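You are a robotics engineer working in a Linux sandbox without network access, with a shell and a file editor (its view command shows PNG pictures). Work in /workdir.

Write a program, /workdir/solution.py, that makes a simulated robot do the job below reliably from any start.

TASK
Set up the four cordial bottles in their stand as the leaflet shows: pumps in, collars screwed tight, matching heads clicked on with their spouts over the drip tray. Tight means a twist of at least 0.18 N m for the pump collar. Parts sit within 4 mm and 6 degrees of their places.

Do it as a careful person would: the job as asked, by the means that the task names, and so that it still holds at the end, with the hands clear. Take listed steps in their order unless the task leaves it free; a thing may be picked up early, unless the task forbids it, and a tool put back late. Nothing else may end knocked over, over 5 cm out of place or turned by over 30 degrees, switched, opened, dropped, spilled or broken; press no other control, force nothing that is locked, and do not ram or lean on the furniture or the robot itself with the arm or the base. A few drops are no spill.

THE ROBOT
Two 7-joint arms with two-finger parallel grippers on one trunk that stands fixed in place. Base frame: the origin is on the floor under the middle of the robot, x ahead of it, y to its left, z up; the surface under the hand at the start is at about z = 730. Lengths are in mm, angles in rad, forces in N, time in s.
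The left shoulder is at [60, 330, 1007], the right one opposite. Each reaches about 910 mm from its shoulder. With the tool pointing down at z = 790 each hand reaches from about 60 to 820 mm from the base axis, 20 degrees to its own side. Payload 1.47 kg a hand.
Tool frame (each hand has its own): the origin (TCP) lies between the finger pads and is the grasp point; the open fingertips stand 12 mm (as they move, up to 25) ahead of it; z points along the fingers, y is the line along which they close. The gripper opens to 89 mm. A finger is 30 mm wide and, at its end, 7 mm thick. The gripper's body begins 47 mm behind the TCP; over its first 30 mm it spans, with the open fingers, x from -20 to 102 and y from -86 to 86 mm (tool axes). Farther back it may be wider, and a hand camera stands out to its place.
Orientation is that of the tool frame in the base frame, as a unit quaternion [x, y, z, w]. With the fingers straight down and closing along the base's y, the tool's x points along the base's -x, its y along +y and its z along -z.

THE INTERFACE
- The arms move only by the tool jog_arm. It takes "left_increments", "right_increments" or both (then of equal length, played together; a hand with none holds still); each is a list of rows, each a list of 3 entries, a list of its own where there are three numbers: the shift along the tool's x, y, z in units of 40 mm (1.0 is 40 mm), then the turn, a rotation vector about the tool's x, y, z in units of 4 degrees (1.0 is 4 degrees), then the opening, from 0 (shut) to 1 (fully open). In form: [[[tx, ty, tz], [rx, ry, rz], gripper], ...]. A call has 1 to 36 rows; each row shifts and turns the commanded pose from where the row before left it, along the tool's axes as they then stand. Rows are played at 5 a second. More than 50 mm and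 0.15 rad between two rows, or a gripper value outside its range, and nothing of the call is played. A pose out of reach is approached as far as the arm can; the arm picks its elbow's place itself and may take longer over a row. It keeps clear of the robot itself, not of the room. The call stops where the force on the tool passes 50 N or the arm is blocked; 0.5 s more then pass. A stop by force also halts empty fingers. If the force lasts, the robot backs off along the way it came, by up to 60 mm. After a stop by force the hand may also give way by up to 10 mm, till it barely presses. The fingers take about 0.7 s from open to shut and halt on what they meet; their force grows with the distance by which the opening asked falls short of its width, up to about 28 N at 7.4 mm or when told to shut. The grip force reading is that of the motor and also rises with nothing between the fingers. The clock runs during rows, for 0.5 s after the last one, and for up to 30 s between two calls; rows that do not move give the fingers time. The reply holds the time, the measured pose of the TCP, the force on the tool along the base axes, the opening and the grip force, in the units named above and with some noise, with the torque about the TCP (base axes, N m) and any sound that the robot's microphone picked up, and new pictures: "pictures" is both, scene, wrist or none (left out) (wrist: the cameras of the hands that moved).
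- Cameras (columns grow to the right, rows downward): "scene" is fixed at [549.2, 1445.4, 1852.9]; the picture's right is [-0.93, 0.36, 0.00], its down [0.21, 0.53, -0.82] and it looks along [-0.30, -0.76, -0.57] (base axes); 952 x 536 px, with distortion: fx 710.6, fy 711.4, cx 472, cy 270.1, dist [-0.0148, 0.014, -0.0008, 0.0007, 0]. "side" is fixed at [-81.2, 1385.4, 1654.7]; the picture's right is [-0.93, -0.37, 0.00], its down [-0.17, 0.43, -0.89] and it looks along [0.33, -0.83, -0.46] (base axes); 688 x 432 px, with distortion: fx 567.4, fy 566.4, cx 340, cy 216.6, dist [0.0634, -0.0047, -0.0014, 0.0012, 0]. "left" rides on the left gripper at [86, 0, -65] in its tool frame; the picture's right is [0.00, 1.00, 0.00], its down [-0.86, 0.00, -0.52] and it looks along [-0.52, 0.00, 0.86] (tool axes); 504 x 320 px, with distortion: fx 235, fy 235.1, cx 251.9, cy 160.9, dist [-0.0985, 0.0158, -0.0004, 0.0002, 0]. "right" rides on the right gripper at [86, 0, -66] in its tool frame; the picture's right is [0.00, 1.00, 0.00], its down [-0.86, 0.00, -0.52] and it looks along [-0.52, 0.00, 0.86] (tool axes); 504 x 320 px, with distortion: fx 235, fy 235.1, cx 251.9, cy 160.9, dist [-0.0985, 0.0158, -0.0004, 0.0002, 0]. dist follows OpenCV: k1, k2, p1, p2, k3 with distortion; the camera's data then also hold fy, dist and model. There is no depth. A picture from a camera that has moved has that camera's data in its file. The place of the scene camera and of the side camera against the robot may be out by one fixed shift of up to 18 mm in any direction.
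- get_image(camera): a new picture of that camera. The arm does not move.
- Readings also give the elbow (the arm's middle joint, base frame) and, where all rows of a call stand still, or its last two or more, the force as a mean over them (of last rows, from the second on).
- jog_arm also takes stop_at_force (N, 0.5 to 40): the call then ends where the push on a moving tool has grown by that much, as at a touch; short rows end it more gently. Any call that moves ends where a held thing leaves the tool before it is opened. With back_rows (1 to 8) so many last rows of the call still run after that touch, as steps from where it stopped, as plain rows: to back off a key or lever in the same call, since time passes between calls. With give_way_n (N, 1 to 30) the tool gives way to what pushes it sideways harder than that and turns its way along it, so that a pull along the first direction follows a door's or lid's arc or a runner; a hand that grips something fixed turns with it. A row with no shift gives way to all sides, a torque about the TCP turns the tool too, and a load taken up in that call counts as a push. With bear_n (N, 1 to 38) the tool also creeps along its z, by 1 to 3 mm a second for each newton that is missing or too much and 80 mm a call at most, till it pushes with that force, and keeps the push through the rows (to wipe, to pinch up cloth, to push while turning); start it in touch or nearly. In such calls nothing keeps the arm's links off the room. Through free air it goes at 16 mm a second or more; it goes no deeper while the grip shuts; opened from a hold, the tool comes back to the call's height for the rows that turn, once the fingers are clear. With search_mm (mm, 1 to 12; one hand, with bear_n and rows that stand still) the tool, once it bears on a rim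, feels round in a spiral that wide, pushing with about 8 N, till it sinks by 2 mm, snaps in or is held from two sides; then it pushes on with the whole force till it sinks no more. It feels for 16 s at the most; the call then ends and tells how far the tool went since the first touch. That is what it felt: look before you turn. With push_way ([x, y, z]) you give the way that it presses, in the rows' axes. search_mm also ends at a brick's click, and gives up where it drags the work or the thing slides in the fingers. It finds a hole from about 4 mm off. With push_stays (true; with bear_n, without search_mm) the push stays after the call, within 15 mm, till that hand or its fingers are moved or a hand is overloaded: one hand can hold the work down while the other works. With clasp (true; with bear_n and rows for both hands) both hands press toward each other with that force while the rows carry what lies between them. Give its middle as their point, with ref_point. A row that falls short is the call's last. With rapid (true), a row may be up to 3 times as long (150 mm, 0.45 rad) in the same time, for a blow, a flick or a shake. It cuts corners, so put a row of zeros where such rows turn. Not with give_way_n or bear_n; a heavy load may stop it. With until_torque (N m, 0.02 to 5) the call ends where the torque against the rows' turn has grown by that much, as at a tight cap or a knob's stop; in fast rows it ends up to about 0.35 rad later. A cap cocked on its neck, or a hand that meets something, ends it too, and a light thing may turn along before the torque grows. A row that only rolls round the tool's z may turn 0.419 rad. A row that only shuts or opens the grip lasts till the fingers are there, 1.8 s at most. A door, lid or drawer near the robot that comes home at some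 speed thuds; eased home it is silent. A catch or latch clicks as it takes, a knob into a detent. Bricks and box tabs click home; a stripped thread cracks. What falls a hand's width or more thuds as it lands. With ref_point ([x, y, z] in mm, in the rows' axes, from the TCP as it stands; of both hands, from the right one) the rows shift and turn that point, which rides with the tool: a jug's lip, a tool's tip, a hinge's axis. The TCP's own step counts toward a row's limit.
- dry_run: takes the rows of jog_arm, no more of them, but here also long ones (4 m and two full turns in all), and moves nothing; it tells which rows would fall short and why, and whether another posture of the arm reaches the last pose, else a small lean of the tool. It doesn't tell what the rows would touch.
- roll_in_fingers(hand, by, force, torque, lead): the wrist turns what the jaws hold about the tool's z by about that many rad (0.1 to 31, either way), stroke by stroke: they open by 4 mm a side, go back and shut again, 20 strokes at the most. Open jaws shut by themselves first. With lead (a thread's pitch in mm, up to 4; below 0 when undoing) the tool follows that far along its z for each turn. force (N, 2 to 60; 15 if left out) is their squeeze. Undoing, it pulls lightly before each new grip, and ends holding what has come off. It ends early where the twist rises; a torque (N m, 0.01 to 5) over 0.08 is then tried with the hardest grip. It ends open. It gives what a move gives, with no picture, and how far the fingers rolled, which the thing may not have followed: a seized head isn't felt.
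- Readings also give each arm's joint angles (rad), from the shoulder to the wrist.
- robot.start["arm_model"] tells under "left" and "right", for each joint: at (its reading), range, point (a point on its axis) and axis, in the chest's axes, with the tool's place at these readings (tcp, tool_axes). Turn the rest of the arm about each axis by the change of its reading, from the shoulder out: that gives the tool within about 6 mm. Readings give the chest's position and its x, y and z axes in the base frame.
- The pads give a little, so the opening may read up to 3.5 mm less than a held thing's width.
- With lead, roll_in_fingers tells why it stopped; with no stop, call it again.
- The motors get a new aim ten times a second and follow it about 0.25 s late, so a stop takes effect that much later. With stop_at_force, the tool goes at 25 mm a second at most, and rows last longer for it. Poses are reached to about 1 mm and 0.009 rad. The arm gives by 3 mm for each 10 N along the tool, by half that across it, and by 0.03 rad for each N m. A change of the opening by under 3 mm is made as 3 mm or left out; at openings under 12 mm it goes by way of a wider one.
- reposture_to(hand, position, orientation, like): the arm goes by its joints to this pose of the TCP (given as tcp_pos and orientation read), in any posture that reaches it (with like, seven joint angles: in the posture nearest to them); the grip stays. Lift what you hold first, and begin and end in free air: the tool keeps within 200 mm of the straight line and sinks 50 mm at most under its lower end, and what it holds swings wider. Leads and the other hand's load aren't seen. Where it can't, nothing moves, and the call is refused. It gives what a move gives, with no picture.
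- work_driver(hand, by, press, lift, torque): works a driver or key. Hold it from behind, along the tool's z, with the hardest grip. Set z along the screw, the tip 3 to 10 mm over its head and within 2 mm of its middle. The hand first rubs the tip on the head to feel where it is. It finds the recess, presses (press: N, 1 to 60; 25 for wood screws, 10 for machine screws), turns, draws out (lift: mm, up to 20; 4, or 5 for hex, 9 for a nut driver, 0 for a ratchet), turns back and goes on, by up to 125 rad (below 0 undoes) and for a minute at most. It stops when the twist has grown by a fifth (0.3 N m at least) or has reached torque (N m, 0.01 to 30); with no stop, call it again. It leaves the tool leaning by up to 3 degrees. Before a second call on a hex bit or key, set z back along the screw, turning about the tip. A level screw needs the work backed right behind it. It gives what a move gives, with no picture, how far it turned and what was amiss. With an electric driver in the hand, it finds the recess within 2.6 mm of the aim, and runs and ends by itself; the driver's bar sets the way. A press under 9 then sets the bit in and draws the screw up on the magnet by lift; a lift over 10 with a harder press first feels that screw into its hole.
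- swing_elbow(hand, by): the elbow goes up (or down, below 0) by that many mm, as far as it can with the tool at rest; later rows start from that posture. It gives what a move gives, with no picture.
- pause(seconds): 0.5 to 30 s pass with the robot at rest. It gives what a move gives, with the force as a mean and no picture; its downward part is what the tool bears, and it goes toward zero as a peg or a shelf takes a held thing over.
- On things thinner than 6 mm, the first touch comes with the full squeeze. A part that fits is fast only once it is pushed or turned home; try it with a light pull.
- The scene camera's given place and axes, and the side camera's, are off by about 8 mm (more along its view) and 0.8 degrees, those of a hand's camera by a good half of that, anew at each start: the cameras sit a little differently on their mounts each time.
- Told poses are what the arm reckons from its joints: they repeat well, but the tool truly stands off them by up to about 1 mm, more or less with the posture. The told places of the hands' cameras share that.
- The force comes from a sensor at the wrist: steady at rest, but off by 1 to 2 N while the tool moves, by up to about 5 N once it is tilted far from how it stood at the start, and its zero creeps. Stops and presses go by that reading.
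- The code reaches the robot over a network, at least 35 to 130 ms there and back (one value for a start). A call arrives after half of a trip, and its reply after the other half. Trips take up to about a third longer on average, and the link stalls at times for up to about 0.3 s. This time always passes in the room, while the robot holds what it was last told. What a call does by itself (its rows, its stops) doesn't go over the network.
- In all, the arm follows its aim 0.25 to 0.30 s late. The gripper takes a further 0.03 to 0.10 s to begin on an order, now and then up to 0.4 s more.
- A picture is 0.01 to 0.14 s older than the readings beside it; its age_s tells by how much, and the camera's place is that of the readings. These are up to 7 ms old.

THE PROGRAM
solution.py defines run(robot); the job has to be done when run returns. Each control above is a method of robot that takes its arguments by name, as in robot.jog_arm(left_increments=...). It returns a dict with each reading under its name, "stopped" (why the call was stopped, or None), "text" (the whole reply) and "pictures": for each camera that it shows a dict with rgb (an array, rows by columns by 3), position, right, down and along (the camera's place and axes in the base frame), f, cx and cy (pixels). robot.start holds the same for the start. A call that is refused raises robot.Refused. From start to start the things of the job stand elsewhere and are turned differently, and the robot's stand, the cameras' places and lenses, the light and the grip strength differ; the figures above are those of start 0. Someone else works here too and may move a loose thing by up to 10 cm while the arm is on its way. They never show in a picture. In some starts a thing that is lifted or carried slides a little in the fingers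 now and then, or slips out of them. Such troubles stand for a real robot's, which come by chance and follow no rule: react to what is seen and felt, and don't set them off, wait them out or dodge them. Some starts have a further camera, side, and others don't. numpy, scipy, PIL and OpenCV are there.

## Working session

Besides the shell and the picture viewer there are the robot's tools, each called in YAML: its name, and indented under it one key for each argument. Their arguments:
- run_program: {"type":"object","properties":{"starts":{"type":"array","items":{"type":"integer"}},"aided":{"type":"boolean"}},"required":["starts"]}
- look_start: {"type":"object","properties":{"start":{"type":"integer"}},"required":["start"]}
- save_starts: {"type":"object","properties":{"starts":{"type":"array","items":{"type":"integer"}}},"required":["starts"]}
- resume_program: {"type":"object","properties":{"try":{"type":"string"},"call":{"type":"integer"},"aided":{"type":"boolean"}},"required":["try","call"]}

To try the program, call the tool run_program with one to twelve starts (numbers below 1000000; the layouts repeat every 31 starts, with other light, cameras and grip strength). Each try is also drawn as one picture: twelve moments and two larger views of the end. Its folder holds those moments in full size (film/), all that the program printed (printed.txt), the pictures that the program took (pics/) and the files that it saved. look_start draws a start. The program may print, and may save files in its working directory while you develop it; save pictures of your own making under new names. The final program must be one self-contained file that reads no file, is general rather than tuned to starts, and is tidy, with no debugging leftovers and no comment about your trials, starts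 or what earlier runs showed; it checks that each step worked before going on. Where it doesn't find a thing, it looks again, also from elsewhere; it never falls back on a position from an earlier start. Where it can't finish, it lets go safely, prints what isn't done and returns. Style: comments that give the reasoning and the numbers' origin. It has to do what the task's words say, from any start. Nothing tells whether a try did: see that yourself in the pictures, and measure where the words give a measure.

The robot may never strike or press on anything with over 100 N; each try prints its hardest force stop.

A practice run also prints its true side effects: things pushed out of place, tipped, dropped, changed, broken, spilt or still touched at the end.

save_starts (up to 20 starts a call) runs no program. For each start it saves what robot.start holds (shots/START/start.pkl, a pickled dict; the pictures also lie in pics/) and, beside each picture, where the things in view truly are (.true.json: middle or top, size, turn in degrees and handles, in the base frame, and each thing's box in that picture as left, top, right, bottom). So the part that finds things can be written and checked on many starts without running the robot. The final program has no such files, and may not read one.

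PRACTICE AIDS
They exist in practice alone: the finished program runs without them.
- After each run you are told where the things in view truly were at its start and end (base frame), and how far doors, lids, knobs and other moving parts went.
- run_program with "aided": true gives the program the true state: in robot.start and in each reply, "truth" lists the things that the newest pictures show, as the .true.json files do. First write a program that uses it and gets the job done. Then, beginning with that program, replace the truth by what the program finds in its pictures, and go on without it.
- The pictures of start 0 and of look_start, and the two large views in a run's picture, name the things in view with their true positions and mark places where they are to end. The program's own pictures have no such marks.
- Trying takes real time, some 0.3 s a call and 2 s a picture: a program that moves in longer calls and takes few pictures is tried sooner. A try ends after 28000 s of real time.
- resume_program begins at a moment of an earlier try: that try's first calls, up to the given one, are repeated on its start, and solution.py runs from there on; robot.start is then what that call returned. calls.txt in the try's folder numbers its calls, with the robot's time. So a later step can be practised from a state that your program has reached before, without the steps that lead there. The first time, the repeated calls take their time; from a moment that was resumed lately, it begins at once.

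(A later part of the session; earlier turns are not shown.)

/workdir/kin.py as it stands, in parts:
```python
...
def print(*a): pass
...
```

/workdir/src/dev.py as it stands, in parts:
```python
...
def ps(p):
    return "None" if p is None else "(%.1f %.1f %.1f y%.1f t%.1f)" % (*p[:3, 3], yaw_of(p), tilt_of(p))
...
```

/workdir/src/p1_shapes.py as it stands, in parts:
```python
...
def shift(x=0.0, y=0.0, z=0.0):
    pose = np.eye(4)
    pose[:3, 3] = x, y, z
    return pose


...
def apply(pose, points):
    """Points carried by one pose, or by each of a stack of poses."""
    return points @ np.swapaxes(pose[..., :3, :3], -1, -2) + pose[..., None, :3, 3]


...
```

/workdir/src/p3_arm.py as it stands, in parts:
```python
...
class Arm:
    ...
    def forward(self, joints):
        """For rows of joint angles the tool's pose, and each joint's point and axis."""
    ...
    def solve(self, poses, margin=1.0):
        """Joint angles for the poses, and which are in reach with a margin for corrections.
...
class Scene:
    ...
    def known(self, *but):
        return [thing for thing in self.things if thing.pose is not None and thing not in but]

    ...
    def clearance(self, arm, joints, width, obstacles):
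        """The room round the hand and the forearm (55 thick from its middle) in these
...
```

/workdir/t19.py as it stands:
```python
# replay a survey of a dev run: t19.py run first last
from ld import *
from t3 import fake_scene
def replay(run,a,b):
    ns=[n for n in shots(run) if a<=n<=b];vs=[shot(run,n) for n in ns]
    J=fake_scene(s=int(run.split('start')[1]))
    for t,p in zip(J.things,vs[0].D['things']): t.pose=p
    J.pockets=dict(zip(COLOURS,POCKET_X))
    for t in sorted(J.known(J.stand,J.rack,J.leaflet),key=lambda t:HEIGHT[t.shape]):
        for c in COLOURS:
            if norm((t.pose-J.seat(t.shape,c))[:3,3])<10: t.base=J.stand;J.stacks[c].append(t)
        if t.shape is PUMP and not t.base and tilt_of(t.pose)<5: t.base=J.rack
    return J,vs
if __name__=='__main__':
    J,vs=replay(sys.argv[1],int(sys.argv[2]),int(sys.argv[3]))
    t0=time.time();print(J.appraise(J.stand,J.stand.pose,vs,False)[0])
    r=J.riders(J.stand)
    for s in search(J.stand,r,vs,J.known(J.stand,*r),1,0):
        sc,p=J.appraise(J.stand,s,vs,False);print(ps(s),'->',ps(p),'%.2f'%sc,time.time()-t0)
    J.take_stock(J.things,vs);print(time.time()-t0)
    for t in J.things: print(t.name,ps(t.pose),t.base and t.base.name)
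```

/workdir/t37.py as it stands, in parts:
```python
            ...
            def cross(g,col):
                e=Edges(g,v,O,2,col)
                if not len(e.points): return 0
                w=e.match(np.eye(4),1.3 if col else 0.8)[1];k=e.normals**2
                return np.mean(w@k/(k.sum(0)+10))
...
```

run_program:
  starts: [255,238,207,234,239,203,200,178,251,135]
  aided: true

```text
start 255: the program ran to its end; ended at 1324 s after 670 calls; force stops 0; side effects: none; picture: runs/028_start255/film.png
truly, at the start (base frame, mm): bottle stand middle [586.0, 208.0, 758.0], turned 173.0 degrees; cordial bottle middle [629.0, 555.0, 807.0], turned -116.0 degrees; pump middle [688.0, -90.0, 825.0], turned -90.0 degrees; cordial bottle middle [425.0, 378.0, 805.0], turned 149.0 degrees; pump middle [689.0, -152.0, 825.0], turned -90.0 degrees; cordial bottle middle [614.0, 430.0, 807.0], turned -58.0 degrees; pump middle [689.0, -214.0, 825.0], turned -90.0 degrees; cordial bottle middle [482.0, 483.0, 807.0], turned -98.0 degrees; pump middle [689.0, -276.0, 825.0], turned -90.0 degrees; pump collar middle [497.0, -165.0, 745.0], turned 32.0 degrees; pump head middle [473.0, -12.0, 742.0], turned -95.0 degrees; pump collar middle [616.0, -158.0, 745.0], turned 101.0 degrees; pump head middle [519.0, -321.0, 743.0], turned -124.0 degrees; pump collar middle [637.0, -88.0, 745.0], turned 81.0 degrees; pump head middle [457.0, -85.0, 748.0], turned 47.0 degrees; pump collar middle [441.0, -281.0, 745.0], turned 73.0 degrees
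truly, at the end (base frame, mm): bottle stand middle [587.0, 208.0, 758.0], turned 173.0 degrees; cordial bottle middle [688.0, 167.0, 817.0], turned 171.0 degrees; pump middle [688.0, 168.0, 847.0], turned -69.0 degrees; cordial bottle middle [618.0, 175.0, 817.0], turned 172.0 degrees; pump middle [479.0, 194.0, 847.0], turned -43.0 degrees; cordial bottle middle [549.0, 184.0, 817.0], turned -99.0 degrees; pump middle [618.0, 175.0, 847.0], turned -74.0 degrees; cordial bottle middle [479.0, 194.0, 817.0], turned -99.0 degrees; pump middle [549.0, 185.0, 847.0], turned -54.0 degrees; pump collar middle [688.0, 167.0, 883.0], turned 62.0 degrees; pump head middle [691.0, 190.0, 929.0], turned 173.0 degrees; pump collar middle [479.0, 194.0, 883.0], turned -123.0 degrees; pump head middle [621.0, 198.0, 928.0], turned 173.0 degrees; pump collar middle [618.0, 175.0, 883.0], turned -127.0 degrees; pump head middle [552.0, 208.0, 929.0], turned 173.0 degrees; pump collar middle [549.0, 184.0, 883.0], turned 108.0 degrees
Looking round again: the collar has slipped out of the fingers.

start 238: the program ran to its end; ended at 1452 s after 705 calls; force stops 0; side effects: none; picture: runs/028_start238/film.png
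truly, at the start (base frame, mm): bottle stand middle [641.0, 38.0, 758.0], turned -93.0 degrees; cordial bottle middle [494.0, 126.0, 756.0], turned -106.0 degrees; pump middle [750.0, -187.0, 825.0], turned -90.0 degrees; cordial bottle middle [538.0, 398.0, 807.0], turned 165.0 degrees; pump middle [750.0, -249.0, 825.0], turned -90.0 degrees; cordial bottle middle [583.0, 270.0, 807.0], turned -178.0 degrees; pump middle [750.0, -311.0, 825.0], turned -90.0 degrees; cordial bottle middle [639.0, 359.0, 807.0], turned -151.0 degrees; pump middle [750.0, -373.0, 825.0], turned -90.0 degrees; pump collar middle [653.0, -158.0, 745.0], turned 22.0 degrees; pump head middle [489.0, -226.0, 748.0], turned -99.0 degrees; pump collar middle [674.0, -298.0, 745.0], turned -153.0 degrees; pump head middle [534.0, -394.0, 748.0], turned 44.0 degrees; pump collar middle [477.0, -164.0, 743.0], turned 138.0 degrees; pump head middle [667.0, -231.0, 748.0], turned 65.0 degrees; pump collar middle [629.0, -402.0, 745.0], turned 106.0 degrees
truly, at the end (base frame, mm): bottle stand middle [638.0, 56.0, 758.0], turned -93.0 degrees; cordial bottle middle [671.0, 160.0, 817.0], turned -95.0 degrees; pump middle [672.0, 160.0, 847.0], turned -55.0 degrees; cordial bottle middle [668.0, 90.0, 817.0], turned 86.0 degrees; pump middle [668.0, 89.0, 847.0], turned -74.0 degrees; cordial bottle middle [663.0, 20.0, 817.0], turned 85.0 degrees; pump middle [659.0, -50.0, 847.0], turned -76.0 degrees; cordial bottle middle [659.0, -50.0, 817.0], turned 86.0 degrees; pump middle [663.0, 20.0, 847.0], turned -47.0 degrees; pump collar middle [671.0, 160.0, 883.0], turned 42.0 degrees; pump head middle [649.0, 161.0, 929.0], turned -93.0 degrees; pump collar middle [659.0, -50.0, 883.0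], turned 2.0 degrees; pump head middle [645.0, 91.0, 929.0], turned -93.0 degrees; pump collar middle [663.0, 20.0, 883.0], turned -96.0 degrees; pump head middle [640.0, 21.0, 929.0], turned -93.0 degrees; pump collar middle [668.0, 90.0, 883.0], turned 141.0 degrees

start 207: the program ran to its end; ended at 1378 s after 696 calls; force stops 0; side effects: none; picture: runs/028_start207/film.png
truly, at the start (base frame, mm): bottle stand middle [641.0, 38.0, 758.0], turned -93.0 degrees; cordial bottle middle [493.0, 124.0, 756.0], turned -105.0 degrees; pump middle [750.0, -187.0, 825.0], turned -90.0 degrees; cordial bottle middle [538.0, 398.0, 807.0], turned 165.0 degrees; pump middle [750.0, -249.0, 825.0], turned -90.0 degrees; cordial bottle middle [583.0, 270.0, 807.0], turned -178.0 degrees; pump middle [750.0, -311.0, 825.0], turned -90.0 degrees; cordial bottle middle [639.0, 359.0, 807.0], turned -151.0 degrees; pump middle [750.0, -373.0, 825.0], turned -90.0 degrees; pump collar middle [653.0, -158.0, 745.0], turned 22.0 degrees; pump head middle [489.0, -225.0, 748.0], turned -99.0 degrees; pump collar middle [674.0, -298.0, 745.0], turned -153.0 degrees; pump head middle [534.0, -394.0, 748.0], turned 44.0 degrees; pump collar middle [477.0, -164.0, 743.0], turned 138.0 degrees; pump head middle [668.0, -230.0, 748.0], turned 65.0 degrees; pump collar middle [629.0, -402.0, 745.0], turned 106.0 degrees
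truly, at the end (base frame, mm): bottle stand middle [633.0, 54.0, 758.0], turned -93.0 degrees; cordial bottle middle [666.0, 156.0, 817.0], turned -94.0 degrees; pump middle [667.0, 157.0, 847.0], turned -52.0 degrees; cordial bottle middle [662.0, 87.0, 817.0], turned 85.0 degrees; pump middle [663.0, 88.0, 847.0], turned -74.0 degrees; cordial bottle middle [659.0, 17.0, 817.0], turned 85.0 degrees; pump middle [654.0, -52.0, 847.0], turned -97.0 degrees; cordial bottle middle [654.0, -53.0, 817.0], turned 85.0 degrees; pump middle [658.0, 17.0, 847.0], turned -62.0 degrees; pump collar middle [666.0, 156.0, 883.0], turned 43.0 degrees; pump head middle [644.0, 159.0, 929.0], turned -93.0 degrees; pump collar middle [654.0, -53.0, 883.0], turned 169.0 degrees; pump head middle [640.0, 89.0, 929.0], turned -94.0 degrees; pump collar middle [659.0, 17.0, 883.0], turned -82.0 degrees; pump head middle [636.0, 19.0, 929.0], turned -94.0 degrees; pump collar middle [662.0, 87.0, 883.0], turned 142.0 degrees

start 234: the program ran to its end; ended at 1445 s after 737 calls; force stops 0; side effects: none; picture: runs/028_start234/film.png
truly, at the start (base frame, mm): bottle stand middle [640.0, 75.0, 758.0], turned -174.0 degrees; cordial bottle middle [664.0, 421.0, 807.0], turned -43.0 degrees; pump middle [752.0, -119.0, 825.0], turned -95.0 degrees; cordial bottle middle [592.0, 503.0, 807.0], turned -11.0 degrees; pump middle [747.0, -180.0, 825.0], turned -95.0 degrees; cordial bottle middle [653.0, 315.0, 807.0], turned -35.0 degrees; pump middle [741.0, -242.0, 825.0], turned -95.0 degrees; cordial bottle middle [507.0, 330.0, 807.0], turned 13.0 degrees; pump middle [735.0, -304.0, 825.0], turned -95.0 degrees; pump collar middle [694.0, -232.0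, 745.0], turned -111.0 degrees; pump head middle [550.0, -160.0, 748.0], turned -95.0 degrees; pump collar middle [682.0, -145.0, 745.0], turned 111.0 degrees; pump head middle [505.0, -302.0, 748.0], turned 96.0 degrees; pump collar middle [594.0, -217.0, 745.0], turned -93.0 degrees; pump head middle [510.0, -94.0, 748.0], turned 168.0 degrees; pump collar middle [599.0, -291.0, 745.0], turned 96.0 degrees
truly, at the end (base frame, mm): bottle stand middle [602.0, 89.0, 758.0], turned -154.0 degrees; cordial bottle middle [708.0, 110.0, 817.0], turned -66.0 degrees; pump middle [520.0, 19.0, 847.0], turned -86.0 degrees; cordial bottle middle [645.0, 80.0, 817.0], turned 24.0 degrees; pump middle [582.0, 49.0, 847.0], turned -57.0 degrees; cordial bottle middle [582.0, 49.0, 817.0], turned 25.0 degrees; pump middle [646.0, 80.0, 847.0], turned -76.0 degrees; cordial bottle middle [519.0, 19.0, 817.0], turned 24.0 degrees; pump middle [709.0, 110.0, 847.0], turned -80.0 degrees; pump collar middle [519.0, 19.0, 883.0], turned -124.0 degrees; pump head middle [699.0, 130.0, 929.0], turned -154.0 degrees; pump collar middle [582.0, 49.0, 883.0], turned -65.0 degrees; pump head middle [636.0, 100.0, 929.0], turned -154.0 degrees; pump collar middle [708.0, 110.0, 883.0], turned -74.0 degrees; pump head middle [572.0, 70.0, 929.0], turned -154.0 degrees; pump collar middle [645.0, 80.0, 883.0], turned 130.0 degrees
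Looking round again: the stand is not where it was.

start 239: the program ran to its end; ended at 1220 s after 498 calls; force stops 0; side effects: pb collar1 on the floor; picture: runs/028_start239/film.png
truly, at the start (base frame, mm): bottle stand middle [567.0, 121.0, 758.0], turned -170.0 degrees; cordial bottle middle [638.0, 406.0, 807.0], turned -117.0 degrees; pump middle [700.0, -137.0, 825.0], turned -90.0 degrees; cordial bottle middle [459.0, 471.0, 807.0], turned 29.0 degrees; pump middle [700.0, -199.0, 825.0], turned -90.0 degrees; cordial bottle middle [554.0, 289.0, 807.0], turned -70.0 degrees; pump middle [700.0, -261.0, 825.0], turned -90.0 degrees; cordial bottle middle [464.0, 343.0, 807.0], turned -107.0 degrees; pump middle [700.0, -323.0, 825.0], turned -90.0 degrees; pump collar middle [652.0, -131.0, 745.0], turned 167.0 degrees; pump head middle [502.0, -197.0, 748.0], turned -90.0 degrees; pump collar middle [585.0, -191.0, 745.0], turned 103.0 degrees; pump head middle [559.0, -396.0, 742.0], turned -60.0 degrees; pump collar middle [600.0, -264.0, 745.0], turned -90.0 degrees; pump head middle [548.0, -120.0, 748.0], turned -152.0 degrees; pump collar middle [433.0, -324.0, 744.0], turned -3.0 degrees
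truly, at the end (base frame, mm): 
Looking round again: the collar has slipped out of the fingers.
Looking round again: the right arm was stopped on its way: stopped (right hand): the held thing left the tool; the commanded pose is now the measured one.
Looking round again: no collar is to be seen.
Looking round again: no collar is to be seen.
Looking round again: no collar is to be seen.
Not done at the yellow bottle: the collar is not in place.
Not done at the yellow bottle: the collar is not tight.
Not done at the teal bottle: the head is not in place.
Not done at the teal bottle: the head is not clicked on.
Not done at the green bottle: the head is not in place.
Not done at the green bottle: the head is not clicked on.
Not done at the red bottle: the head is not in place.
Not done at the red bottle: the head is not clicked on.
Not done at the yellow bottle: the head is not in place.
Not done at the yellow bottle: the head is not clicked on.

start 203: the program ran to its end; ended at 1384 s after 663 calls; force stops 0; side effects: none; picture: runs/028_start203/film.png
truly, at the start (base frame, mm): bottle stand middle [640.0, 75.0, 758.0], turned -174.0 degrees; cordial bottle middle [664.0, 421.0, 807.0], turned -43.0 degrees; pump middle [752.0, -119.0, 825.0], turned -95.0 degrees; cordial bottle middle [592.0, 503.0, 807.0], turned -11.0 degrees; pump middle [747.0, -180.0, 825.0], turned -95.0 degrees; cordial bottle middle [653.0, 315.0, 807.0], turned -35.0 degrees; pump middle [741.0, -242.0, 825.0], turned -95.0 degrees; cordial bottle middle [507.0, 330.0, 807.0], turned 13.0 degrees; pump middle [735.0, -304.0, 825.0], turned -95.0 degrees; pump collar middle [694.0, -232.0, 745.0], turned -111.0 degrees; pump head middle [550.0, -160.0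, 748.0], turned -95.0 degrees; pump collar middle [682.0, -145.0, 745.0], turned 111.0 degrees; pump head middle [505.0, -302.0, 748.0], turned 96.0 degrees; pump collar middle [594.0, -217.0, 745.0], turned -93.0 degrees; pump head middle [510.0, -94.0, 748.0], turned 168.0 degrees; pump collar middle [599.0, -291.0, 745.0], turned 96.0 degrees
truly, at the end (base frame, mm): bottle stand middle [601.0, 91.0, 758.0], turned -154.0 degrees; cordial bottle middle [708.0, 113.0, 817.0], turned -65.0 degrees; pump middle [583.0, 51.0, 847.0], turned -63.0 degrees; cordial bottle middle [645.0, 82.0, 817.0], turned 24.0 degrees; pump middle [520.0, 20.0, 847.0], turned -60.0 degrees; cordial bottle middle [582.0, 51.0, 817.0], turned 24.0 degrees; pump middle [645.0, 82.0, 847.0], turned -67.0 degrees; cordial bottle middle [519.0, 20.0, 817.0], turned 24.0 degrees; pump middle [708.0, 113.0, 847.0], turned -73.0 degrees; pump collar middle [519.0, 20.0, 883.0], turned -78.0 degrees; pump head middle [698.0, 134.0, 929.0], turned -154.0 degrees; pump collar middle [582.0, 51.0, 883.0], turned -65.0 degrees; pump head middle [635.0, 102.0, 929.0], turned -154.0 degrees; pump collar middle [708.0, 113.0, 883.0], turned -73.0 degrees; pump head middle [573.0, 72.0, 929.0], turned -154.0 degrees; pump collar middle [645.0, 82.0, 883.0], turned 130.0 degrees

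start 200: the program ran to its end; ended at 1292 s after 619 calls; force stops 0; side effects: none; picture: runs/028_start200/film.png
truly, at the start (base frame, mm): bottle stand middle [478.0, 28.0, 758.0], turned 15.0 degrees; cordial bottle middle [519.0, 300.0, 807.0], turned -168.0 degrees; pump middle [600.0, -187.0, 825.0], turned -90.0 degrees; cordial bottle middle [446.0, 442.0, 807.0], turned 10.0 degrees; pump middle [600.0, -249.0, 825.0], turned -90.0 degrees; cordial bottle middle [425.0, 149.0, 756.0], turned 57.0 degrees; pump middle [600.0, -311.0, 825.0], turned -90.0 degrees; cordial bottle middle [366.0, 384.0, 807.0], turned 20.0 degrees; pump middle [600.0, -373.0, 825.0], turned -90.0 degrees; pump collar middle [500.0, -178.0, 745.0], turned -90.0 degrees; pump head middle [402.0, -247.0, 748.0], turned -90.0 degrees; pump collar middle [332.0, -186.0, 743.0], turned 53.0 degrees; pump head middle [373.0, -413.0, 748.0], turned 5.0 degrees; pump collar middle [399.0, -120.0, 739.0], turned -100.0 degrees; pump head middle [548.0, -254.0, 748.0], turned -172.0 degrees; pump collar middle [500.0, -382.0, 745.0], turned -90.0 degrees
truly, at the end (base frame, mm): bottle stand middle [479.0, 28.0, 758.0], turned 15.0 degrees; cordial bottle middle [370.0, 28.0, 817.0], turned -167.0 degrees; pump middle [505.0, 64.0, 847.0], turned -82.0 degrees; cordial bottle middle [438.0, 46.0, 817.0], turned 13.0 degrees; pump middle [573.0, 82.0, 847.0], turned -68.0 degrees; cordial bottle middle [506.0, 64.0, 817.0], turned 13.0 degrees; pump middle [371.0, 28.0, 847.0], turned -50.0 degrees; cordial bottle middle [573.0, 82.0, 817.0], turned 13.0 degrees; pump middle [437.0, 46.0, 847.0], turned -50.0 degrees; pump collar middle [573.0,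 82.0, 883.0], turned -76.0 degrees; pump head middle [376.0, 6.0, 929.0], turned 15.0 degrees; pump collar middle [438.0, 46.0, 883.0], turned -178.0 degrees; pump head middle [443.0, 24.0, 929.0], turned 15.0 degrees; pump collar middle [370.0, 28.0, 883.0], turned -94.0 degrees; pump head middle [511.0, 42.0, 929.0], turned 15.0 degrees; pump collar middle [506.0, 64.0, 883.0], turned -6.0 degrees

start 178: the program ran to its end; ended at 1320 s after 645 calls; force stops 0; side effects: none; picture: runs/028_start178/film.png
truly, at the start (base frame, mm): bottle stand middle [561.0, 130.0, 758.0], turned -86.0 degrees; cordial bottle middle [597.0, 541.0, 807.0], turned -53.0 degrees; pump middle [650.0, -87.0, 825.0], turned -90.0 degrees; cordial bottle middle [416.0, 543.0, 807.0], turned -75.0 degrees; pump middle [650.0, -149.0, 825.0], turned -90.0 degrees; cordial bottle middle [573.0, 424.0, 807.0], turned -5.0 degrees; pump middle [650.0, -211.0, 825.0], turned -90.0 degrees; cordial bottle middle [519.0, 331.0, 807.0], turned 32.0 degrees; pump middle [650.0, -273.0, 825.0], turned -90.0 degrees; pump collar middle [562.0, -56.0, 745.0], turned -173.0 degrees; pump head middle [447.0, -110.0, 748.0], turned -82.0 degrees; pump collar middle [587.0, -144.0, 745.0], turned 41.0 degrees; pump head middle [465.0, -304.0, 748.0], turned 51.0 degrees; pump collar middle [550.0, -214.0, 745.0], turned -90.0 degrees; pump head middle [407.0, -26.0, 742.0], turned -100.0 degrees; pump collar middle [557.0, -272.0, 745.0], turned 110.0 degrees
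truly, at the end (base frame, mm): bottle stand middle [561.0, 130.0, 758.0], turned -86.0 degrees; cordial bottle middle [580.0, 237.0, 817.0], turned -87.0 degrees; pump middle [581.0, 237.0, 847.0], turned -68.0 degrees; cordial bottle middle [586.0, 167.0, 817.0], turned -177.0 degrees; pump middle [596.0, 28.0, 847.0], turned -64.0 degrees; cordial bottle middle [591.0, 98.0, 817.0], turned -88.0 degrees; pump middle [586.0, 168.0, 847.0], turned -56.0 degrees; cordial bottle middle [596.0, 28.0, 817.0], turned -87.0 degrees; pump middle [591.0, 97.0, 847.0], turned -68.0 degrees; pump collar middle [580.0, 237.0, 883.0], turned -128.0 degrees; pump head middle [558.0, 235.0, 929.0], turned -85.0 degrees; pump collar middle [596.0, 28.0, 883.0], turned -170.0 degrees; pump head middle [563.0, 166.0, 929.0], turned -86.0 degrees; pump collar middle [586.0, 167.0, 883.0], turned -46.0 degrees; pump head middle [568.0, 95.0, 929.0], turned -86.0 degrees; pump collar middle [591.0, 98.0, 883.0], turned 94.0 degrees
Looking round again: the green head is not where it was.

start 251: the program ran to its end; ended at 1415 s after 708 calls; force stops 0; side effects: none; picture: runs/028_start251/film.png
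truly, at the start (base frame, mm): bottle stand middle [620.0, -19.0, 758.0], turned -94.0 degrees; cordial bottle middle [645.0, 342.0, 807.0], turned -93.0 degrees; pump middle [700.0, -237.0, 825.0], turned -90.0 degrees; cordial bottle middle [437.0, 314.0, 807.0], turned 59.0 degrees; pump middle [700.0, -299.0, 825.0], turned -90.0 degrees; cordial bottle middle [566.0, 209.0, 807.0], turned -128.0 degrees; pump middle [700.0, -361.0, 825.0], turned -90.0 degrees; cordial bottle middle [470.0, 224.0, 807.0], turned -120.0 degrees; pump middle [700.0, -423.0, 825.0], turned -90.0 degrees; pump collar middle [559.0, -218.0, 745.0], turned -90.0 degrees; pump head middle [648.0, -254.0, 748.0], turned 157.0 degrees; pump collar middle [454.0, -363.0, 745.0], turned -129.0 degrees; pump head middle [422.0, -511.0, 742.0], turned 65.0 degrees; pump collar middle [446.0, -180.0, 743.0], turned -125.0 degrees; pump head middle [533.0, -431.0, 748.0], turned -46.0 degrees; pump collar middle [732.0, -483.0, 743.0], turned -175.0 degrees
truly, at the end (base frame, mm): bottle stand middle [620.0, -19.0, 758.0], turned -94.0 degrees; cordial bottle middle [654.0, 84.0, 817.0], turned -95.0 degrees; pump middle [654.0, 84.0, 847.0], turned -77.0 degrees; cordial bottle middle [650.0, 14.0, 817.0], turned -6.0 degrees; pump middle [641.0, -125.0, 847.0], turned -78.0 degrees; cordial bottle middle [645.0, -56.0, 817.0], turned -95.0 degrees; pump middle [645.0, -55.0, 847.0], turned -44.0 degrees; cordial bottle middle [641.0, -126.0, 817.0], turned -95.0 degrees; pump middle [650.0, 13.0, 847.0], turned -57.0 degrees; pump collar middle [654.0, 84.0, 883.0], turned -70.0 degrees; pump head middle [631.0, 86.0, 929.0], turned -94.0 degrees; pump collar middle [650.0, 14.0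, 883.0], turned -109.0 degrees; pump head middle [627.0, 15.0, 929.0], turned -93.0 degrees; pump collar middle [645.0, -56.0, 883.0], turned 166.0 degrees; pump head middle [623.0, -54.0, 929.0], turned -94.0 degrees; pump collar middle [641.0, -126.0, 883.0], turned 150.0 degrees

start 135: the program ran to its end; ended at 1465 s after 724 calls; force stops 0; side effects: none; picture: runs/028_start135/film.png
truly, at the start (base frame, mm): bottle stand middle [512.0, 130.0, 758.0], turned -90.0 degrees; cordial bottle middle [503.0, 488.0, 807.0], turned -107.0 degrees; pump middle [600.0, -87.0, 825.0], turned -90.0 degrees; cordial bottle middle [397.0, 554.0, 807.0], turned 92.0 degrees; pump middle [600.0, -149.0, 825.0], turned -90.0 degrees; cordial bottle middle [484.0, 346.0, 807.0], turned 121.0 degrees; pump middle [600.0, -211.0, 825.0], turned -90.0 degrees; cordial bottle middle [360.0, 386.0, 807.0], turned 110.0 degrees; pump middle [600.0, -273.0, 825.0], turned -90.0 degrees; pump collar middle [369.0, -11.0, 739.0], turned 160.0 degrees; pump head middle [402.0, -147.0, 748.0], turned -90.0 degrees; pump collar middle [532.0, -95.0, 745.0], turned 168.0 degrees; pump head middle [541.0, -325.0, 742.0], turned -106.0 degrees; pump collar middle [485.0, -183.0, 745.0], turned -156.0 degrees; pump head middle [453.0, -89.0, 748.0], turned -84.0 degrees; pump collar middle [457.0, -325.0, 744.0], turned -87.0 degrees
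truly, at the end (base frame, mm): bottle stand middle [513.0, 131.0, 758.0], turned -90.0 degrees; cordial bottle middle [540.0, 235.0, 817.0], turned -92.0 degrees; pump middle [541.0, 235.0, 847.0], turned -73.0 degrees; cordial bottle middle [540.0, 166.0, 817.0], turned -2.0 degrees; pump middle [540.0, 166.0, 847.0], turned -53.0 degrees; cordial bottle middle [540.0, 96.0, 817.0], turned 88.0 degrees; pump middle [540.0, 95.0, 847.0], turned -35.0 degrees; cordial bottle middle [540.0, 25.0, 817.0], turned -1.0 degrees; pump middle [541.0, 26.0, 847.0], turned -55.0 degrees; pump collar middle [540.0, 166.0, 883.0], turned -177.0 degrees; pump head middle [518.0, 235.0, 929.0], turned -90.0 degrees; pump collar middle [540.0, 25.0, 883.0], turned -79.0 degrees; pump head middle [517.0, 166.0, 929.0], turned -91.0 degrees; pump collar middle [540.0, 235.0, 883.0], turned -111.0 degrees; pump head middle [517.0, 95.0, 929.0], turned -90.0 degrees; pump collar middle [540.0, 96.0, 883.0], turned 23.0 degrees
Looking round again: the green bottle has slipped out of the fingers.
Looking round again: the collar has slipped out of the fingers.
```

```bash
cd /workdir; for n in $(grep "MISHAP" runs/028_start239/log.txt | head -2| sed 's/\[\([0-9]*\).*/\1/'); do awk -F'[[ ]' -v n=$n '$2>=n-5 && $2<=n+1' runs/028_start239/log.txt | cut -c1-300; echo; done; grep -h DRIFT runs/028_*/log.txt | cut -c1-140 | head -30; grep -h -c DRIFT runs/028_*/log.txt | tr '\n' ' '; grep -h "]      \." runs/028_*/log.txt | sed 's/.* T \[[^]]*\]//' | sed 's/[0-9.]\+/N/g' | sort | uniq -c | sort -rn | cut -c1-220 | head -20
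```

```text
[377 872s]      . r jog_ {'stop_at_force': 6} (643.5 -132.1 795.1 y-165.0 t45.1) w 52.1 F [-0.8 -0.6  0.7] T [ 0.06  0.01 -0.01] 
[378 873s]      . r jog_  (643.4 -132.2 795.4 y-165.1 t45.3) w 52.1 F [-0.7 -0.5  0.7] T [ 0.05  0.01 -0.02] 
[378 873s]   refit#153 collar (651.0 -130.6 736.0 y-0.0 t0.0) d [ 0.3 -0.  -0. ] agr 0.43 ERR [-1.   0.4  0.5] tilt 0
[379 875s]      . r jog_ {'stop_at_force': 6} (644.4 -132.7 767.3 y-165.1 t44.9) w 52.1 F [-0.4 -0.5  0.6] T [ 0.06  0.04 -0.02] 
[380 876s]      . r jog_  (644.2 -132.9 767.1 y-165.1 t44.9) w 35.9 F [-0.4 -0.7  0.6] T [0.08 0.03 0.  ] 
[381 878s]      . r jog_  (643.7 -132.6 832.8 y-165.1 t44.9) w 35.9 F [-0.5 -0.5  0.5] T [ 0.06  0.01 -0.02] 
[382 879s]      . r jog_  (643.9 -132.6 832.5 y-165.1 t44.9) w 35.9 F [-0.5 -0.5  0.4] T [ 0.06  0.01 -0.03] 
[382 879s]   hold#154 collar change [0.1 -0.1 -0.0 | 0.0 -0.0 -0.0] vs nominal [0.3 -0.1 0.4 | 0.0 0.1 -0.0] agr 0.42 ERR [-1.3  0.4 -0.1] tilt 0
[382 879s] PLACE right cost 10.5 grasp 9.0 foot 0 tool (461.3 71.0 911.1 y-154.7 t44.9) way [0. 0. 1.]
[382 879s] MISHAP the collar has slipped out of the fingers
[383 885s] POSTURE [ 0.6  -0.03  0.    2.35 -0.12  0.31  0.18] [ 0.92  0.21 -0.3   2.42  0.1   0.    0.02]
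[383 885s]      . r repo  (503.4 -28.6 851.2 y-150.4 t30.1) w 0.0 F [-0.3  0.4  2.2] T [-0.08  0.07 -0.1 ] heard: thud, thud | stopped (right hand): the held thing left the tool; the commanded pose is now the measured one
[383 885s] MISHAP the right arm was stopped on its way: stopped (right hand): the held thing left the tool; the commanded pose is now the measured one

[378 873s]      . r jog_  (643.4 -132.2 795.4 y-165.1 t45.3) w 52.1 F [-0.7 -0.5  0.7] T [ 0.05  0.01 -0.02] 
[378 873s]   refit#153 collar (651.0 -130.6 736.0 y-0.0 t0.0) d [ 0.3 -0.  -0. ] agr 0.43 ERR [-1.   0.4  0.5] tilt 0
[379 875s]      . r jog_ {'stop_at_force': 6} (644.4 -132.7 767.3 y-165.1 t44.9) w 52.1 F [-0.4 -0.5  0.6] T [ 0.06  0.04 -0.02] 
[380 876s]      . r jog_  (644.2 -132.9 767.1 y-165.1 t44.9) w 35.9 F [-0.4 -0.7  0.6] T [0.08 0.03 0.  ] 
[381 878s]      . r jog_  (643.7 -132.6 832.8 y-165.1 t44.9) w 35.9 F [-0.5 -0.5  0.5] T [ 0.06  0.01 -0.02] 
[382 879s]      . r jog_  (643.9 -132.6 832.5 y-165.1 t44.9) w 35.9 F [-0.5 -0.5  0.4] T [ 0.06  0.01 -0.03] 
[382 879s]   hold#154 collar change [0.1 -0.1 -0.0 | 0.0 -0.0 -0.0] vs nominal [0.3 -0.1 0.4 | 0.0 0.1 -0.0] agr 0.42 ERR [-1.3  0.4 -0.1] tilt 0
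[382 879s] PLACE right cost 10.5 grasp 9.0 foot 0 tool (461.3 71.0 911.1 y-154.7 t44.9) way [0. 0. 1.]
[382 879s] MISHAP the collar has slipped out of the fingers
[383 885s] POSTURE [ 0.6  -0.03  0.    2.35 -0.12  0.31  0.18] [ 0.92  0.21 -0.3   2.42  0.1   0.    0.02]
[383 885s]      . r repo  (503.4 -28.6 851.2 y-150.4 t30.1) w 0.0 F [-0.3  0.4  2.2] T [-0.08  0.07 -0.1 ] heard: thud, thud | stopped (right hand): the held thing left the tool; the commanded pose is now the measured one
[383 885s] MISHAP the right arm was stopped on its way: stopped (right hand): the held thing left the tool; the commanded pose is now the measured one
[384 886s]      . r repo  (503.5 -28.9 951.5 y-150.5 t30.1) w 0.0 F [-0.5 -0.3  0.5] T [ 0.05 -0.02 -0.06] 

[125 258s] DRIFT [-0.28 -0.    0.27  0.    0.01 -0.   -0.01] off 1 j6 0.95
[149 295s] DRIFT [-0.32 -0.02  0.31  0.01  0.09 -0.   -0.08] off 3 j6 0.94
[200 384s] DRIFT [-0.3   0.01  0.35  0.   -0.09  0.    0.06] off 1 j6 1.19
[314 621s] DRIFT [-0.35  0.01  0.36 -0.   -0.12  0.    0.08] off 2 j6 0.78
[620 1327s] DRIFT [-0.28  0.02  0.35 -0.01 -0.17  0.03  0.1 ] off 1 j6 1.00
[176 331s] DRIFT [-0.26  0.01  0.26 -0.01 -0.04  0.02  0.03] off 1 j6 0.63
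[382 863s] DRIFT [ 0.21  0.02 -0.27 -0.01  0.15  0.03 -0.1 ] off 1 j6 1.17
[585 1231s] DRIFT [ 0.19  0.02 -0.29 -0.    0.15  0.01 -0.08] off 1 j6 1.42
[587 1236s] DRIFT [ 0.26  0.01 -0.29  0.    0.05 -0.   -0.04] off 1 j6 1.35
[38 110s] DRIFT [-0.42 -0.    0.41 -0.    0.04  0.   -0.03] off 2 j6 0.94
[97 205s] DRIFT [-0.36 -0.01  0.35 -0.    0.09  0.   -0.07] off 1 j6 0.94
[123 247s] DRIFT [-0.33 -0.    0.32 -0.    0.04  0.   -0.03] off 1 j6 1.00
[287 602s] DRIFT [-0.34  0.01  0.34 -0.   -0.1   0.    0.08] off 1 j6 0.75
[342 755s] DRIFT [ 0.4   0.06 -0.49 -0.02  0.33  0.04 -0.2 ] off 1 j6 0.93
[480 1090s] DRIFT [-0.29  0.01  0.31  0.01 -0.09 -0.04  0.07] off 1 j6 1.13
[522 1146s] DRIFT [-0.31 -0.    0.31 -0.    0.02  0.   -0.02] off 1 j6 0.71
[334 704s] DRIFT [-0.23  0.02  0.28 -0.   -0.17  0.01  0.1 ] off 1 j6 0.96
[425 975s] DRIFT [-0.07  0.   -0.03 -0.01 -0.55  0.01  0.47] off 1 j6 -0.12
[427 978s] DRIFT [-0.5   0.04  0.45  0.06 -0.65 -0.11  0.49] off 1 j6 0.19
[429 982s] DRIFT [-0.34  0.03  0.39  0.01 -0.13 -0.15  0.02] off 1 j6 0.50
[521 1176s] DRIFT [ 0.15  0.02 -0.28 -0.02  0.18  0.02 -0.08] off 3 j6 1.47
[600 1286s] DRIFT [-0.24  0.02  0.3  -0.01 -0.2   0.02  0.12] off 1 j6 0.97
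[80 189s] DRIFT [-0.45  0.13  0.77  0.03 -0.71 -0.09  0.33] off 2 j6 1.02
[83 194s] DRIFT [-0.16  0.01  0.27  0.02 -0.2  -0.1   0.06] off 2 j6 1.02
[166 324s] DRIFT [-0.3   0.03  0.4   0.   -0.16 -0.02  0.09] off 1 j6 1.39
[196 380s] DRIFT [-0.23  0.01  0.28  0.   -0.15 -0.    0.09] off 1 j6 0.73
[338 692s] DRIFT [-0.27  0.    0.27  0.   -0.02 -0.    0.01] off 1 j6 0.46
[388 830s] DRIFT [ 0.48  0.07 -0.54 -0.01  0.49  0.03 -0.32] off 2 j6 0.57
[527 1149s] DRIFT [ 0.25  0.02 -0.27 -0.01  0.2   0.02 -0.14] off 2 j6 0.54
[577 1221s] DRIFT [ 0.41  0.04 -0.52  0.01  0.25 -0.02 -0.15] off 2 j6 1.09
5 4 7 6 8 5 11 2 3 4    6340  
     82  stopped in row N (left hand): the force on the tool changed by as much as was asked; the commanded pose now lies on the row's line, as far along as the tool got
     80  stopped in row N (right hand): the force on the tool changed by as much as was asked; the commanded pose now lies on the row's line, as far along as the tool got
     52  stopped in row N (left hand): the torque grew by the amount asked; the commanded pose is now the measured one
     39  fingers rolled: N | strokes: N
     36  heard: snap
     26  stopped in row N (right hand): the torque grew by the amount asked; the commanded pose is now the measured one
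      3  the left forearm leant on something, up to N N
      1  the right tool went since the first touch: [N, N, -N] | stopped in row N (right hand): it sank and bears again, or is held from two sides; the commanded pose is now the measured one
      1  the right tool went since the first touch: [N, -N, -N] | stopped in row N (right hand): it sank and bears again, or is held from two sides; the commanded pose is now the measured one
      1  heard: thud, thud | stopped (right hand): the held thing left the tool; the commanded pose is now the measured one
```

```bash
cd /workdir && grep -H -B3 -A2 "leant" runs/028_*/log.txt | sed 's#runs/028_start##; s#/log.txt##' | cut -c1-230; echo; grep -c leant runs/0[12]*/log.txt | grep -v ':0'; grep -H "first touch" runs/028_*/log.txt | sed 's#runs/028_start##; s#/log.txt##' | cut -c1-230
```

```text
234-[418 925s]      . l jog_ {'stop_at_force': 6} (675.1 -212.8 787.3 y135.2 t45.1) w 51.7 F [-0.6  0.2 -1. ] T [-0.08 -0.15  0.03] 
234-[419 926s]      . l jog_  (675.0 -212.6 787.0 y135.2 t45.1) w 51.7 F [-0.6  0.2 -1.2] T [-0.1  -0.16  0.02] 
234-[419 926s]   refit#149 collar (693.4 -231.5 736.0 y-0.0 t0.0) d [-0.1  0.   0. ] agr 0.65 ERR [-0.6  0.5  0.5] tilt 0
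234:[420 928s]      . l jog_ {'stop_at_force': 6} (687.5 -228.1 770.2 y134.7 t44.9) w 51.7 F [-0.6  0.3 -1.1] T [-0.11 -0.16  0.03] the left forearm leant on something, up to 13 N
234:[421 929s]      . l jog_  (688.5 -228.2 771.6 y135.1 t45.4) w 35.5 F [-1.   0.2 -0.9] T [-0.08 -0.18  0.06] the left forearm leant on something, up to 8 N
234:[422 930s]      . l jog_  (655.4 -194.5 813.5 y135.2 t45.0) w 35.5 F [-0.9  0.2 -0.7] T [-0.06 -0.15  0.05] the left forearm leant on something, up to 9 N
234-[423 931s]      . l jog_  (655.5 -194.7 813.7 y135.2 t45.0) w 35.5 F [-0.9  0.2 -0.7] T [-0.07 -0.15  0.04] 
234-[423 931s]   hold#150 collar change [-0.6 -0.0 0.0 | -0.0 0.0 -0.0] vs nominal [1.2 -0.0 -4.2 | -0.0 -0.4 -0.0] agr 0.44 ERR [-0.1 -0.1 -0.4] tilt 0

runs/028_start234/log.txt:3
200:[310 637s]      . r jog_ {'bear_n': 8, 'search_mm': 5} (506.6 65.2 908.1 y-134.9 t0.4) w 34.8 F [0.  0.2 0.1] T [ 0.02 -0.06 -0.01] the right tool went since the first touch: [0.0, 0.5, -6.8] | stopped in row 1 (right hand): i
238:[116 246s]      . r jog_ {'bear_n': 8, 'search_mm': 5} (671.6 153.4 855.1 y-97.1 t74.1) w 52.1 F [ 0.  -0.3  0.4] T [ 0.03 -0.02  0.01] the right tool went since the first touch: [1.2, -4.7, -37.9] | stopped in row 1 (right ha
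```

```bash
cd /workdir && cat > t42.py <<'EOF'
from t36 import *
J,vs=replay('028_start234',419,419);a=J.arms[0]
print(a.pivots.round(0),a.axes.round(2),a.zero,ps(a.tool))
pose=shift(12.5,-15.5,-17)@vs[0].D['pose'];j,ok=a.solve([pose]);print(j,ok)
t,p,ax=a.forward(j);print(p[0].round(0),ax[0].round(2))
for th in J.known():
    top=apply(th.pose,np.array([(0,0,th.shape.high[2])]))[0]
    if top[2]>880:
        d=top-p[0,5];print(th.name,top.round(0),'rel J6: along5 %.0f along6 %.0f third %.0f'%(d@ax[0,4],d@ax[0,5],d@np.cross(ax[0,4],ax[0,5])))
print(J.clearance(a,j,52,J.known(*J.collars)))
EOF
python3 t42.py; ls runs/028_start234/film | head -20; awk -F'[[ ]' '$2>=296 && $2<=312' runs/028_start200/log.txt | grep -E "down|hold|refit|force'" | cut -c1-200;  awk -F'[[ ]' '$2>=95 && $2<=117' runs/028_start238/log.txt | grep -E "down|hold|refit|force'" | cut -c1-200
```

```text
[[  60.  330. 1007.]
 [  60.  330. 1007.]
 [   9.  390. 1289.]
 [  49.  359. 1303.]
 [ 323.  139. 1309.]
 [ 323.  139. 1309.]
 [ 382.   91. 1212.]] [[ 0.    0.   -1.  ]
 [ 0.76  0.65  0.  ]
 [ 0.17 -0.2  -0.96]
 [ 0.63  0.78 -0.05]
 [-0.76  0.62  0.2 ]
 [ 0.63  0.77 -0.  ]
 [-0.    0.    1.  ]] [ 0.869   -0.27157 -0.19897  2.04378 -0.05341  1.3638  -2.45166] (381.8 90.7 1062.0 y-179.9 t179.9)
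[[ 0.74204972  1.27247958  0.          0.96157155  0.28472109  0.12648018 -0.31098499]] [ True]
[[  60.  330. 1007.]
 [  60.  330. 1007.]
 [ 266.  141. 1093.]
 [ 278.  130. 1043.]
 [ 512.  -84.  893.]
 [ 512.  -84.  893.]
 [ 613. -153.  876.]] [[ 0.    0.   -1.  ]
 [ 0.68  0.74  0.  ]
 [-0.7   0.65 -0.29]
 [ 0.68  0.74  0.  ]
 [-0.58  0.53  0.62]
 [ 0.52  0.82 -0.22]
 [-0.5   0.5   0.71]]
leaflet [880.  39. 997.] rel J6: along5 -84 along6 270 third -285
teal bottle [708. 110. 888.] rel J6: along5 -14 along6 263 third -82
green bottle [645.  79. 888.] rel J6: along5 6 along6 206 third -48
red bottle [582.  49. 888.] rel J6: along5 27 along6 148 third -15
yellow bottle [519.  18. 888.] rel J6: along5 47 along6 90 third 19
pump [581.  49. 928.] rel J6: along5 52 along6 138 third -44
pump [519.  18. 928.] rel J6: along5 72 along6 81 third -11
pump [708. 110. 928.] rel J6: along5 11 along6 255 third -112
pump [645.  79. 928.] rel J6: along5 31 along6 197 third -78
collar [645.  79. 893.] rel J6: along5 10 along6 204 third -52
collar [708. 110. 893.] rel J6: along5 -11 along6 262 third -85
collar [582.  49. 893.] rel J6: along5 30 along6 146 third -18
[13.79780919]
00_0s.png
01_43s.png
02_107s.png
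03_151s.png
04_216s.png
05_301s.png
06_470s.png
07_685s.png
08_930s.png
09_1110s.png
10_1298s.png
11_1445s.png
[296 615s]      . r jog_ {'stop_at_force': 6} (505.5 64.8 959.7 y-135.0 t0.1) w 34.8 F [-0.3  0.  -0.3] T [ 0.   -0.05 -0.02] 
[297 618s]      . r jog_ {'stop_at_force': 6} (506.5 64.5 917.7 y-135.0 t0.1) w 34.8 F [ 0.   0.  -0.9] T [ 0.   -0.01 -0.02] stopped in row 3 (right hand): the force on the tool changed by as much as
[297 618s]   down: left 9.8 lateral [0.4 0.3]
[298 619s]      . r jog_ {'stop_at_force': 6} (506.5 64.4 915.0 y-135.0 t0.1) w 34.8 F [-0.4 -0.1  0.1] T [-0.01 -0.04 -0.02] stopped in row 1 (right hand): the force on the tool changed by as much as
[302 624s]   hold#113 collar change [-0.0 0.0 0.0 | -0.0 -0.0 -0.0] vs nominal [0.1 -0.1 -0.0 | -0.0 -0.1 -0.0] agr 0.54 ERR [-0.8  0.2  0.2] tilt 0
[302 624s]   refit#114 stand (478.8 28.8 730.0 y15.0 t0.0) d [ 0.1  0.1 -0. ] agr 0.46 ERR [-0.2  0.8 -0. ] tilt 0
[302 624s]   refit#115 red bottle (506.2 64.4 746.0 y14.8 t0.0) d [ 0.7 -0.   0. ] agr 0.37 ERR [0.2 1.4 0. ] tilt 0
[302 624s]   refit#116 pump (506.7 64.4 766.0 y15.0 t0.0) d [ 1.3 -0.1  0. ] agr 0.42 ERR [-0.3  0.4  0.1] tilt 0
[306 628s]   hold#117 collar change [0.1 0.0 0.0 | -0.0 -0.0 0.0] vs nominal [0.1 -0.0 -0.0 | -0.0 -0.1 0.0] agr 0.58 ERR [-0.4 -0.  -0.4] tilt 0
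[306 628s]   refit#118 stand (478.7 28.7 730.0 y15.0 t0.0) d [-0.1 -0.1  0. ] agr 0.46 ERR [-0.3  0.7 -0. ] tilt 0
[306 628s]   refit#119 red bottle (506.1 64.2 746.0 y15.1 t0.0) d [ 0.7 -0.1  0. ] agr 0.35 ERR [0.1 1.2 0. ] tilt 0
[306 628s]   refit#120 pump (506.7 64.3 766.0 y15.0 t0.0) d [ 1.3 -0.   0. ] agr 0.4 ERR [-0.3  0.3  0.1] tilt 0
[307 630s]      . r jog_ {'stop_at_force': 6} (506.5 64.9 959.8 y-135.0 t0.3) w 34.8 F [-0.2  0.  -0.1] T [ 0.01 -0.04 -0.02] 
[308 633s]      . r jog_ {'stop_at_force': 6} (506.4 64.7 915.2 y-135.0 t0.5) w 34.8 F [-0.3 -0.3  0.3] T [ 0.01 -0.03 -0.02] stopped in row 3 (right hand): the force on the tool changed by as much as
[308 633s]   down: left 7.3 lateral [-0.1  0.4]
[309 634s]      . r jog_ {'stop_at_force': 6} (507.3 65.1 915.7 y-135.1 t0.6) w 34.8 F [-0.5 -0.2  0.4] T [-0.02 -0.04 -0.01] stopped in row 1 (right hand): the force on the tool changed by as much as
[95 211s]      . r jog_ {'stop_at_force': 6} (669.8 158.2 892.9 y-92.0 t75.1) w 52.1 F [ 0.  -0.5  0.5] T [ 0.08 -0.01 -0.02] stopped in row 2 (right hand): the force on the tool changed by as much as
[95 211s]   down: left 38.4 lateral [0.5 0.6]
[96 213s]      . r jog_ {'stop_at_force': 6} (669.9 157.5 892.9 y-92.3 t75.5) w 52.1 F [ 0.1 -0.6  0.5] T [ 0.13 -0.02 -0.02] stopped in row 1 (right hand): the force on the tool changed by as much as
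[104 223s]   hold#12 teal bottle change [0.0 0.0 -0.0 | 0.0 0.0 0.2] vs nominal [3.7 -0.0 -4.0 | -0.0 -0.0 0.0] agr 0.42 ERR [ 0.2 -2.   2.1] tilt 43
[104 223s]   refit#13 stand (636.5 56.8 730.0 y-93.2 t0.0) d [0.2 0.1 0. ] agr 0.74 ERR [-0.5  0.8  0. ] tilt 0
[112 233s]   hold#14 teal bottle change [-0.0 -0.0 -0.0 | -0.0 0.0 -0.1] vs nominal [3.7 -0.0 -4.0 | 0.0 -0.0 -0.1] agr 0.34 ERR [-0.9 -2.8 -0.1] tilt 2
[112 233s]   refit#15 stand (636.4 56.8 730.0 y-93.2 t0.0) d [-0.  0.  0.] agr 0.74 ERR [-0.6  0.8  0. ] tilt 0
[113 235s]      . r jog_ {'stop_at_force': 6} (670.2 157.7 898.5 y-93.1 t75.0) w 52.1 F [ 0.2 -0.5 -0.7] T [ 0.04 -0.01  0.04] 
[114 236s]      . r jog_ {'stop_at_force': 6} (670.1 158.1 893.0 y-92.7 t75.3) w 52.1 F [ 0.3 -0.2  0.6] T [ 0.07 -0.03 -0.01] stopped in row 2 (right hand): the force on the tool changed by as much a
[114 236s]   down: left 38.5 lateral [0.5 0.5]
[115 237s]      . r jog_ {'stop_at_force': 6} (670.1 158.1 893.1 y-92.8 t75.1) w 52.1 F [-0.5 -0.3  0.5] T [ 0.09 -0.05 -0.04] stopped in row 1 (right hand): the force on the tool changed by as much a
```

```bash
cd /workdir && python3 -c "
import cv2,numpy as np
a=cv2.imread('runs/028_start234/film/08_930s.png');print(a.shape)
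h,w=a.shape[:2];b=cv2.imread('start0/pics/000_scene.png')
A=cv2.resize(a[int(h*.15):int(h*.95),int(w*.25):int(w*.75)],(660,594),interpolation=cv2.INTER_CUBIC)
B=cv2.resize(b[0:380,130:760],(985,594),interpolation=cv2.INTER_CUBIC)
cv2.imwrite('v/a.png',np.hstack([A,B]))"
```

```text
(400, 640, 3)
```

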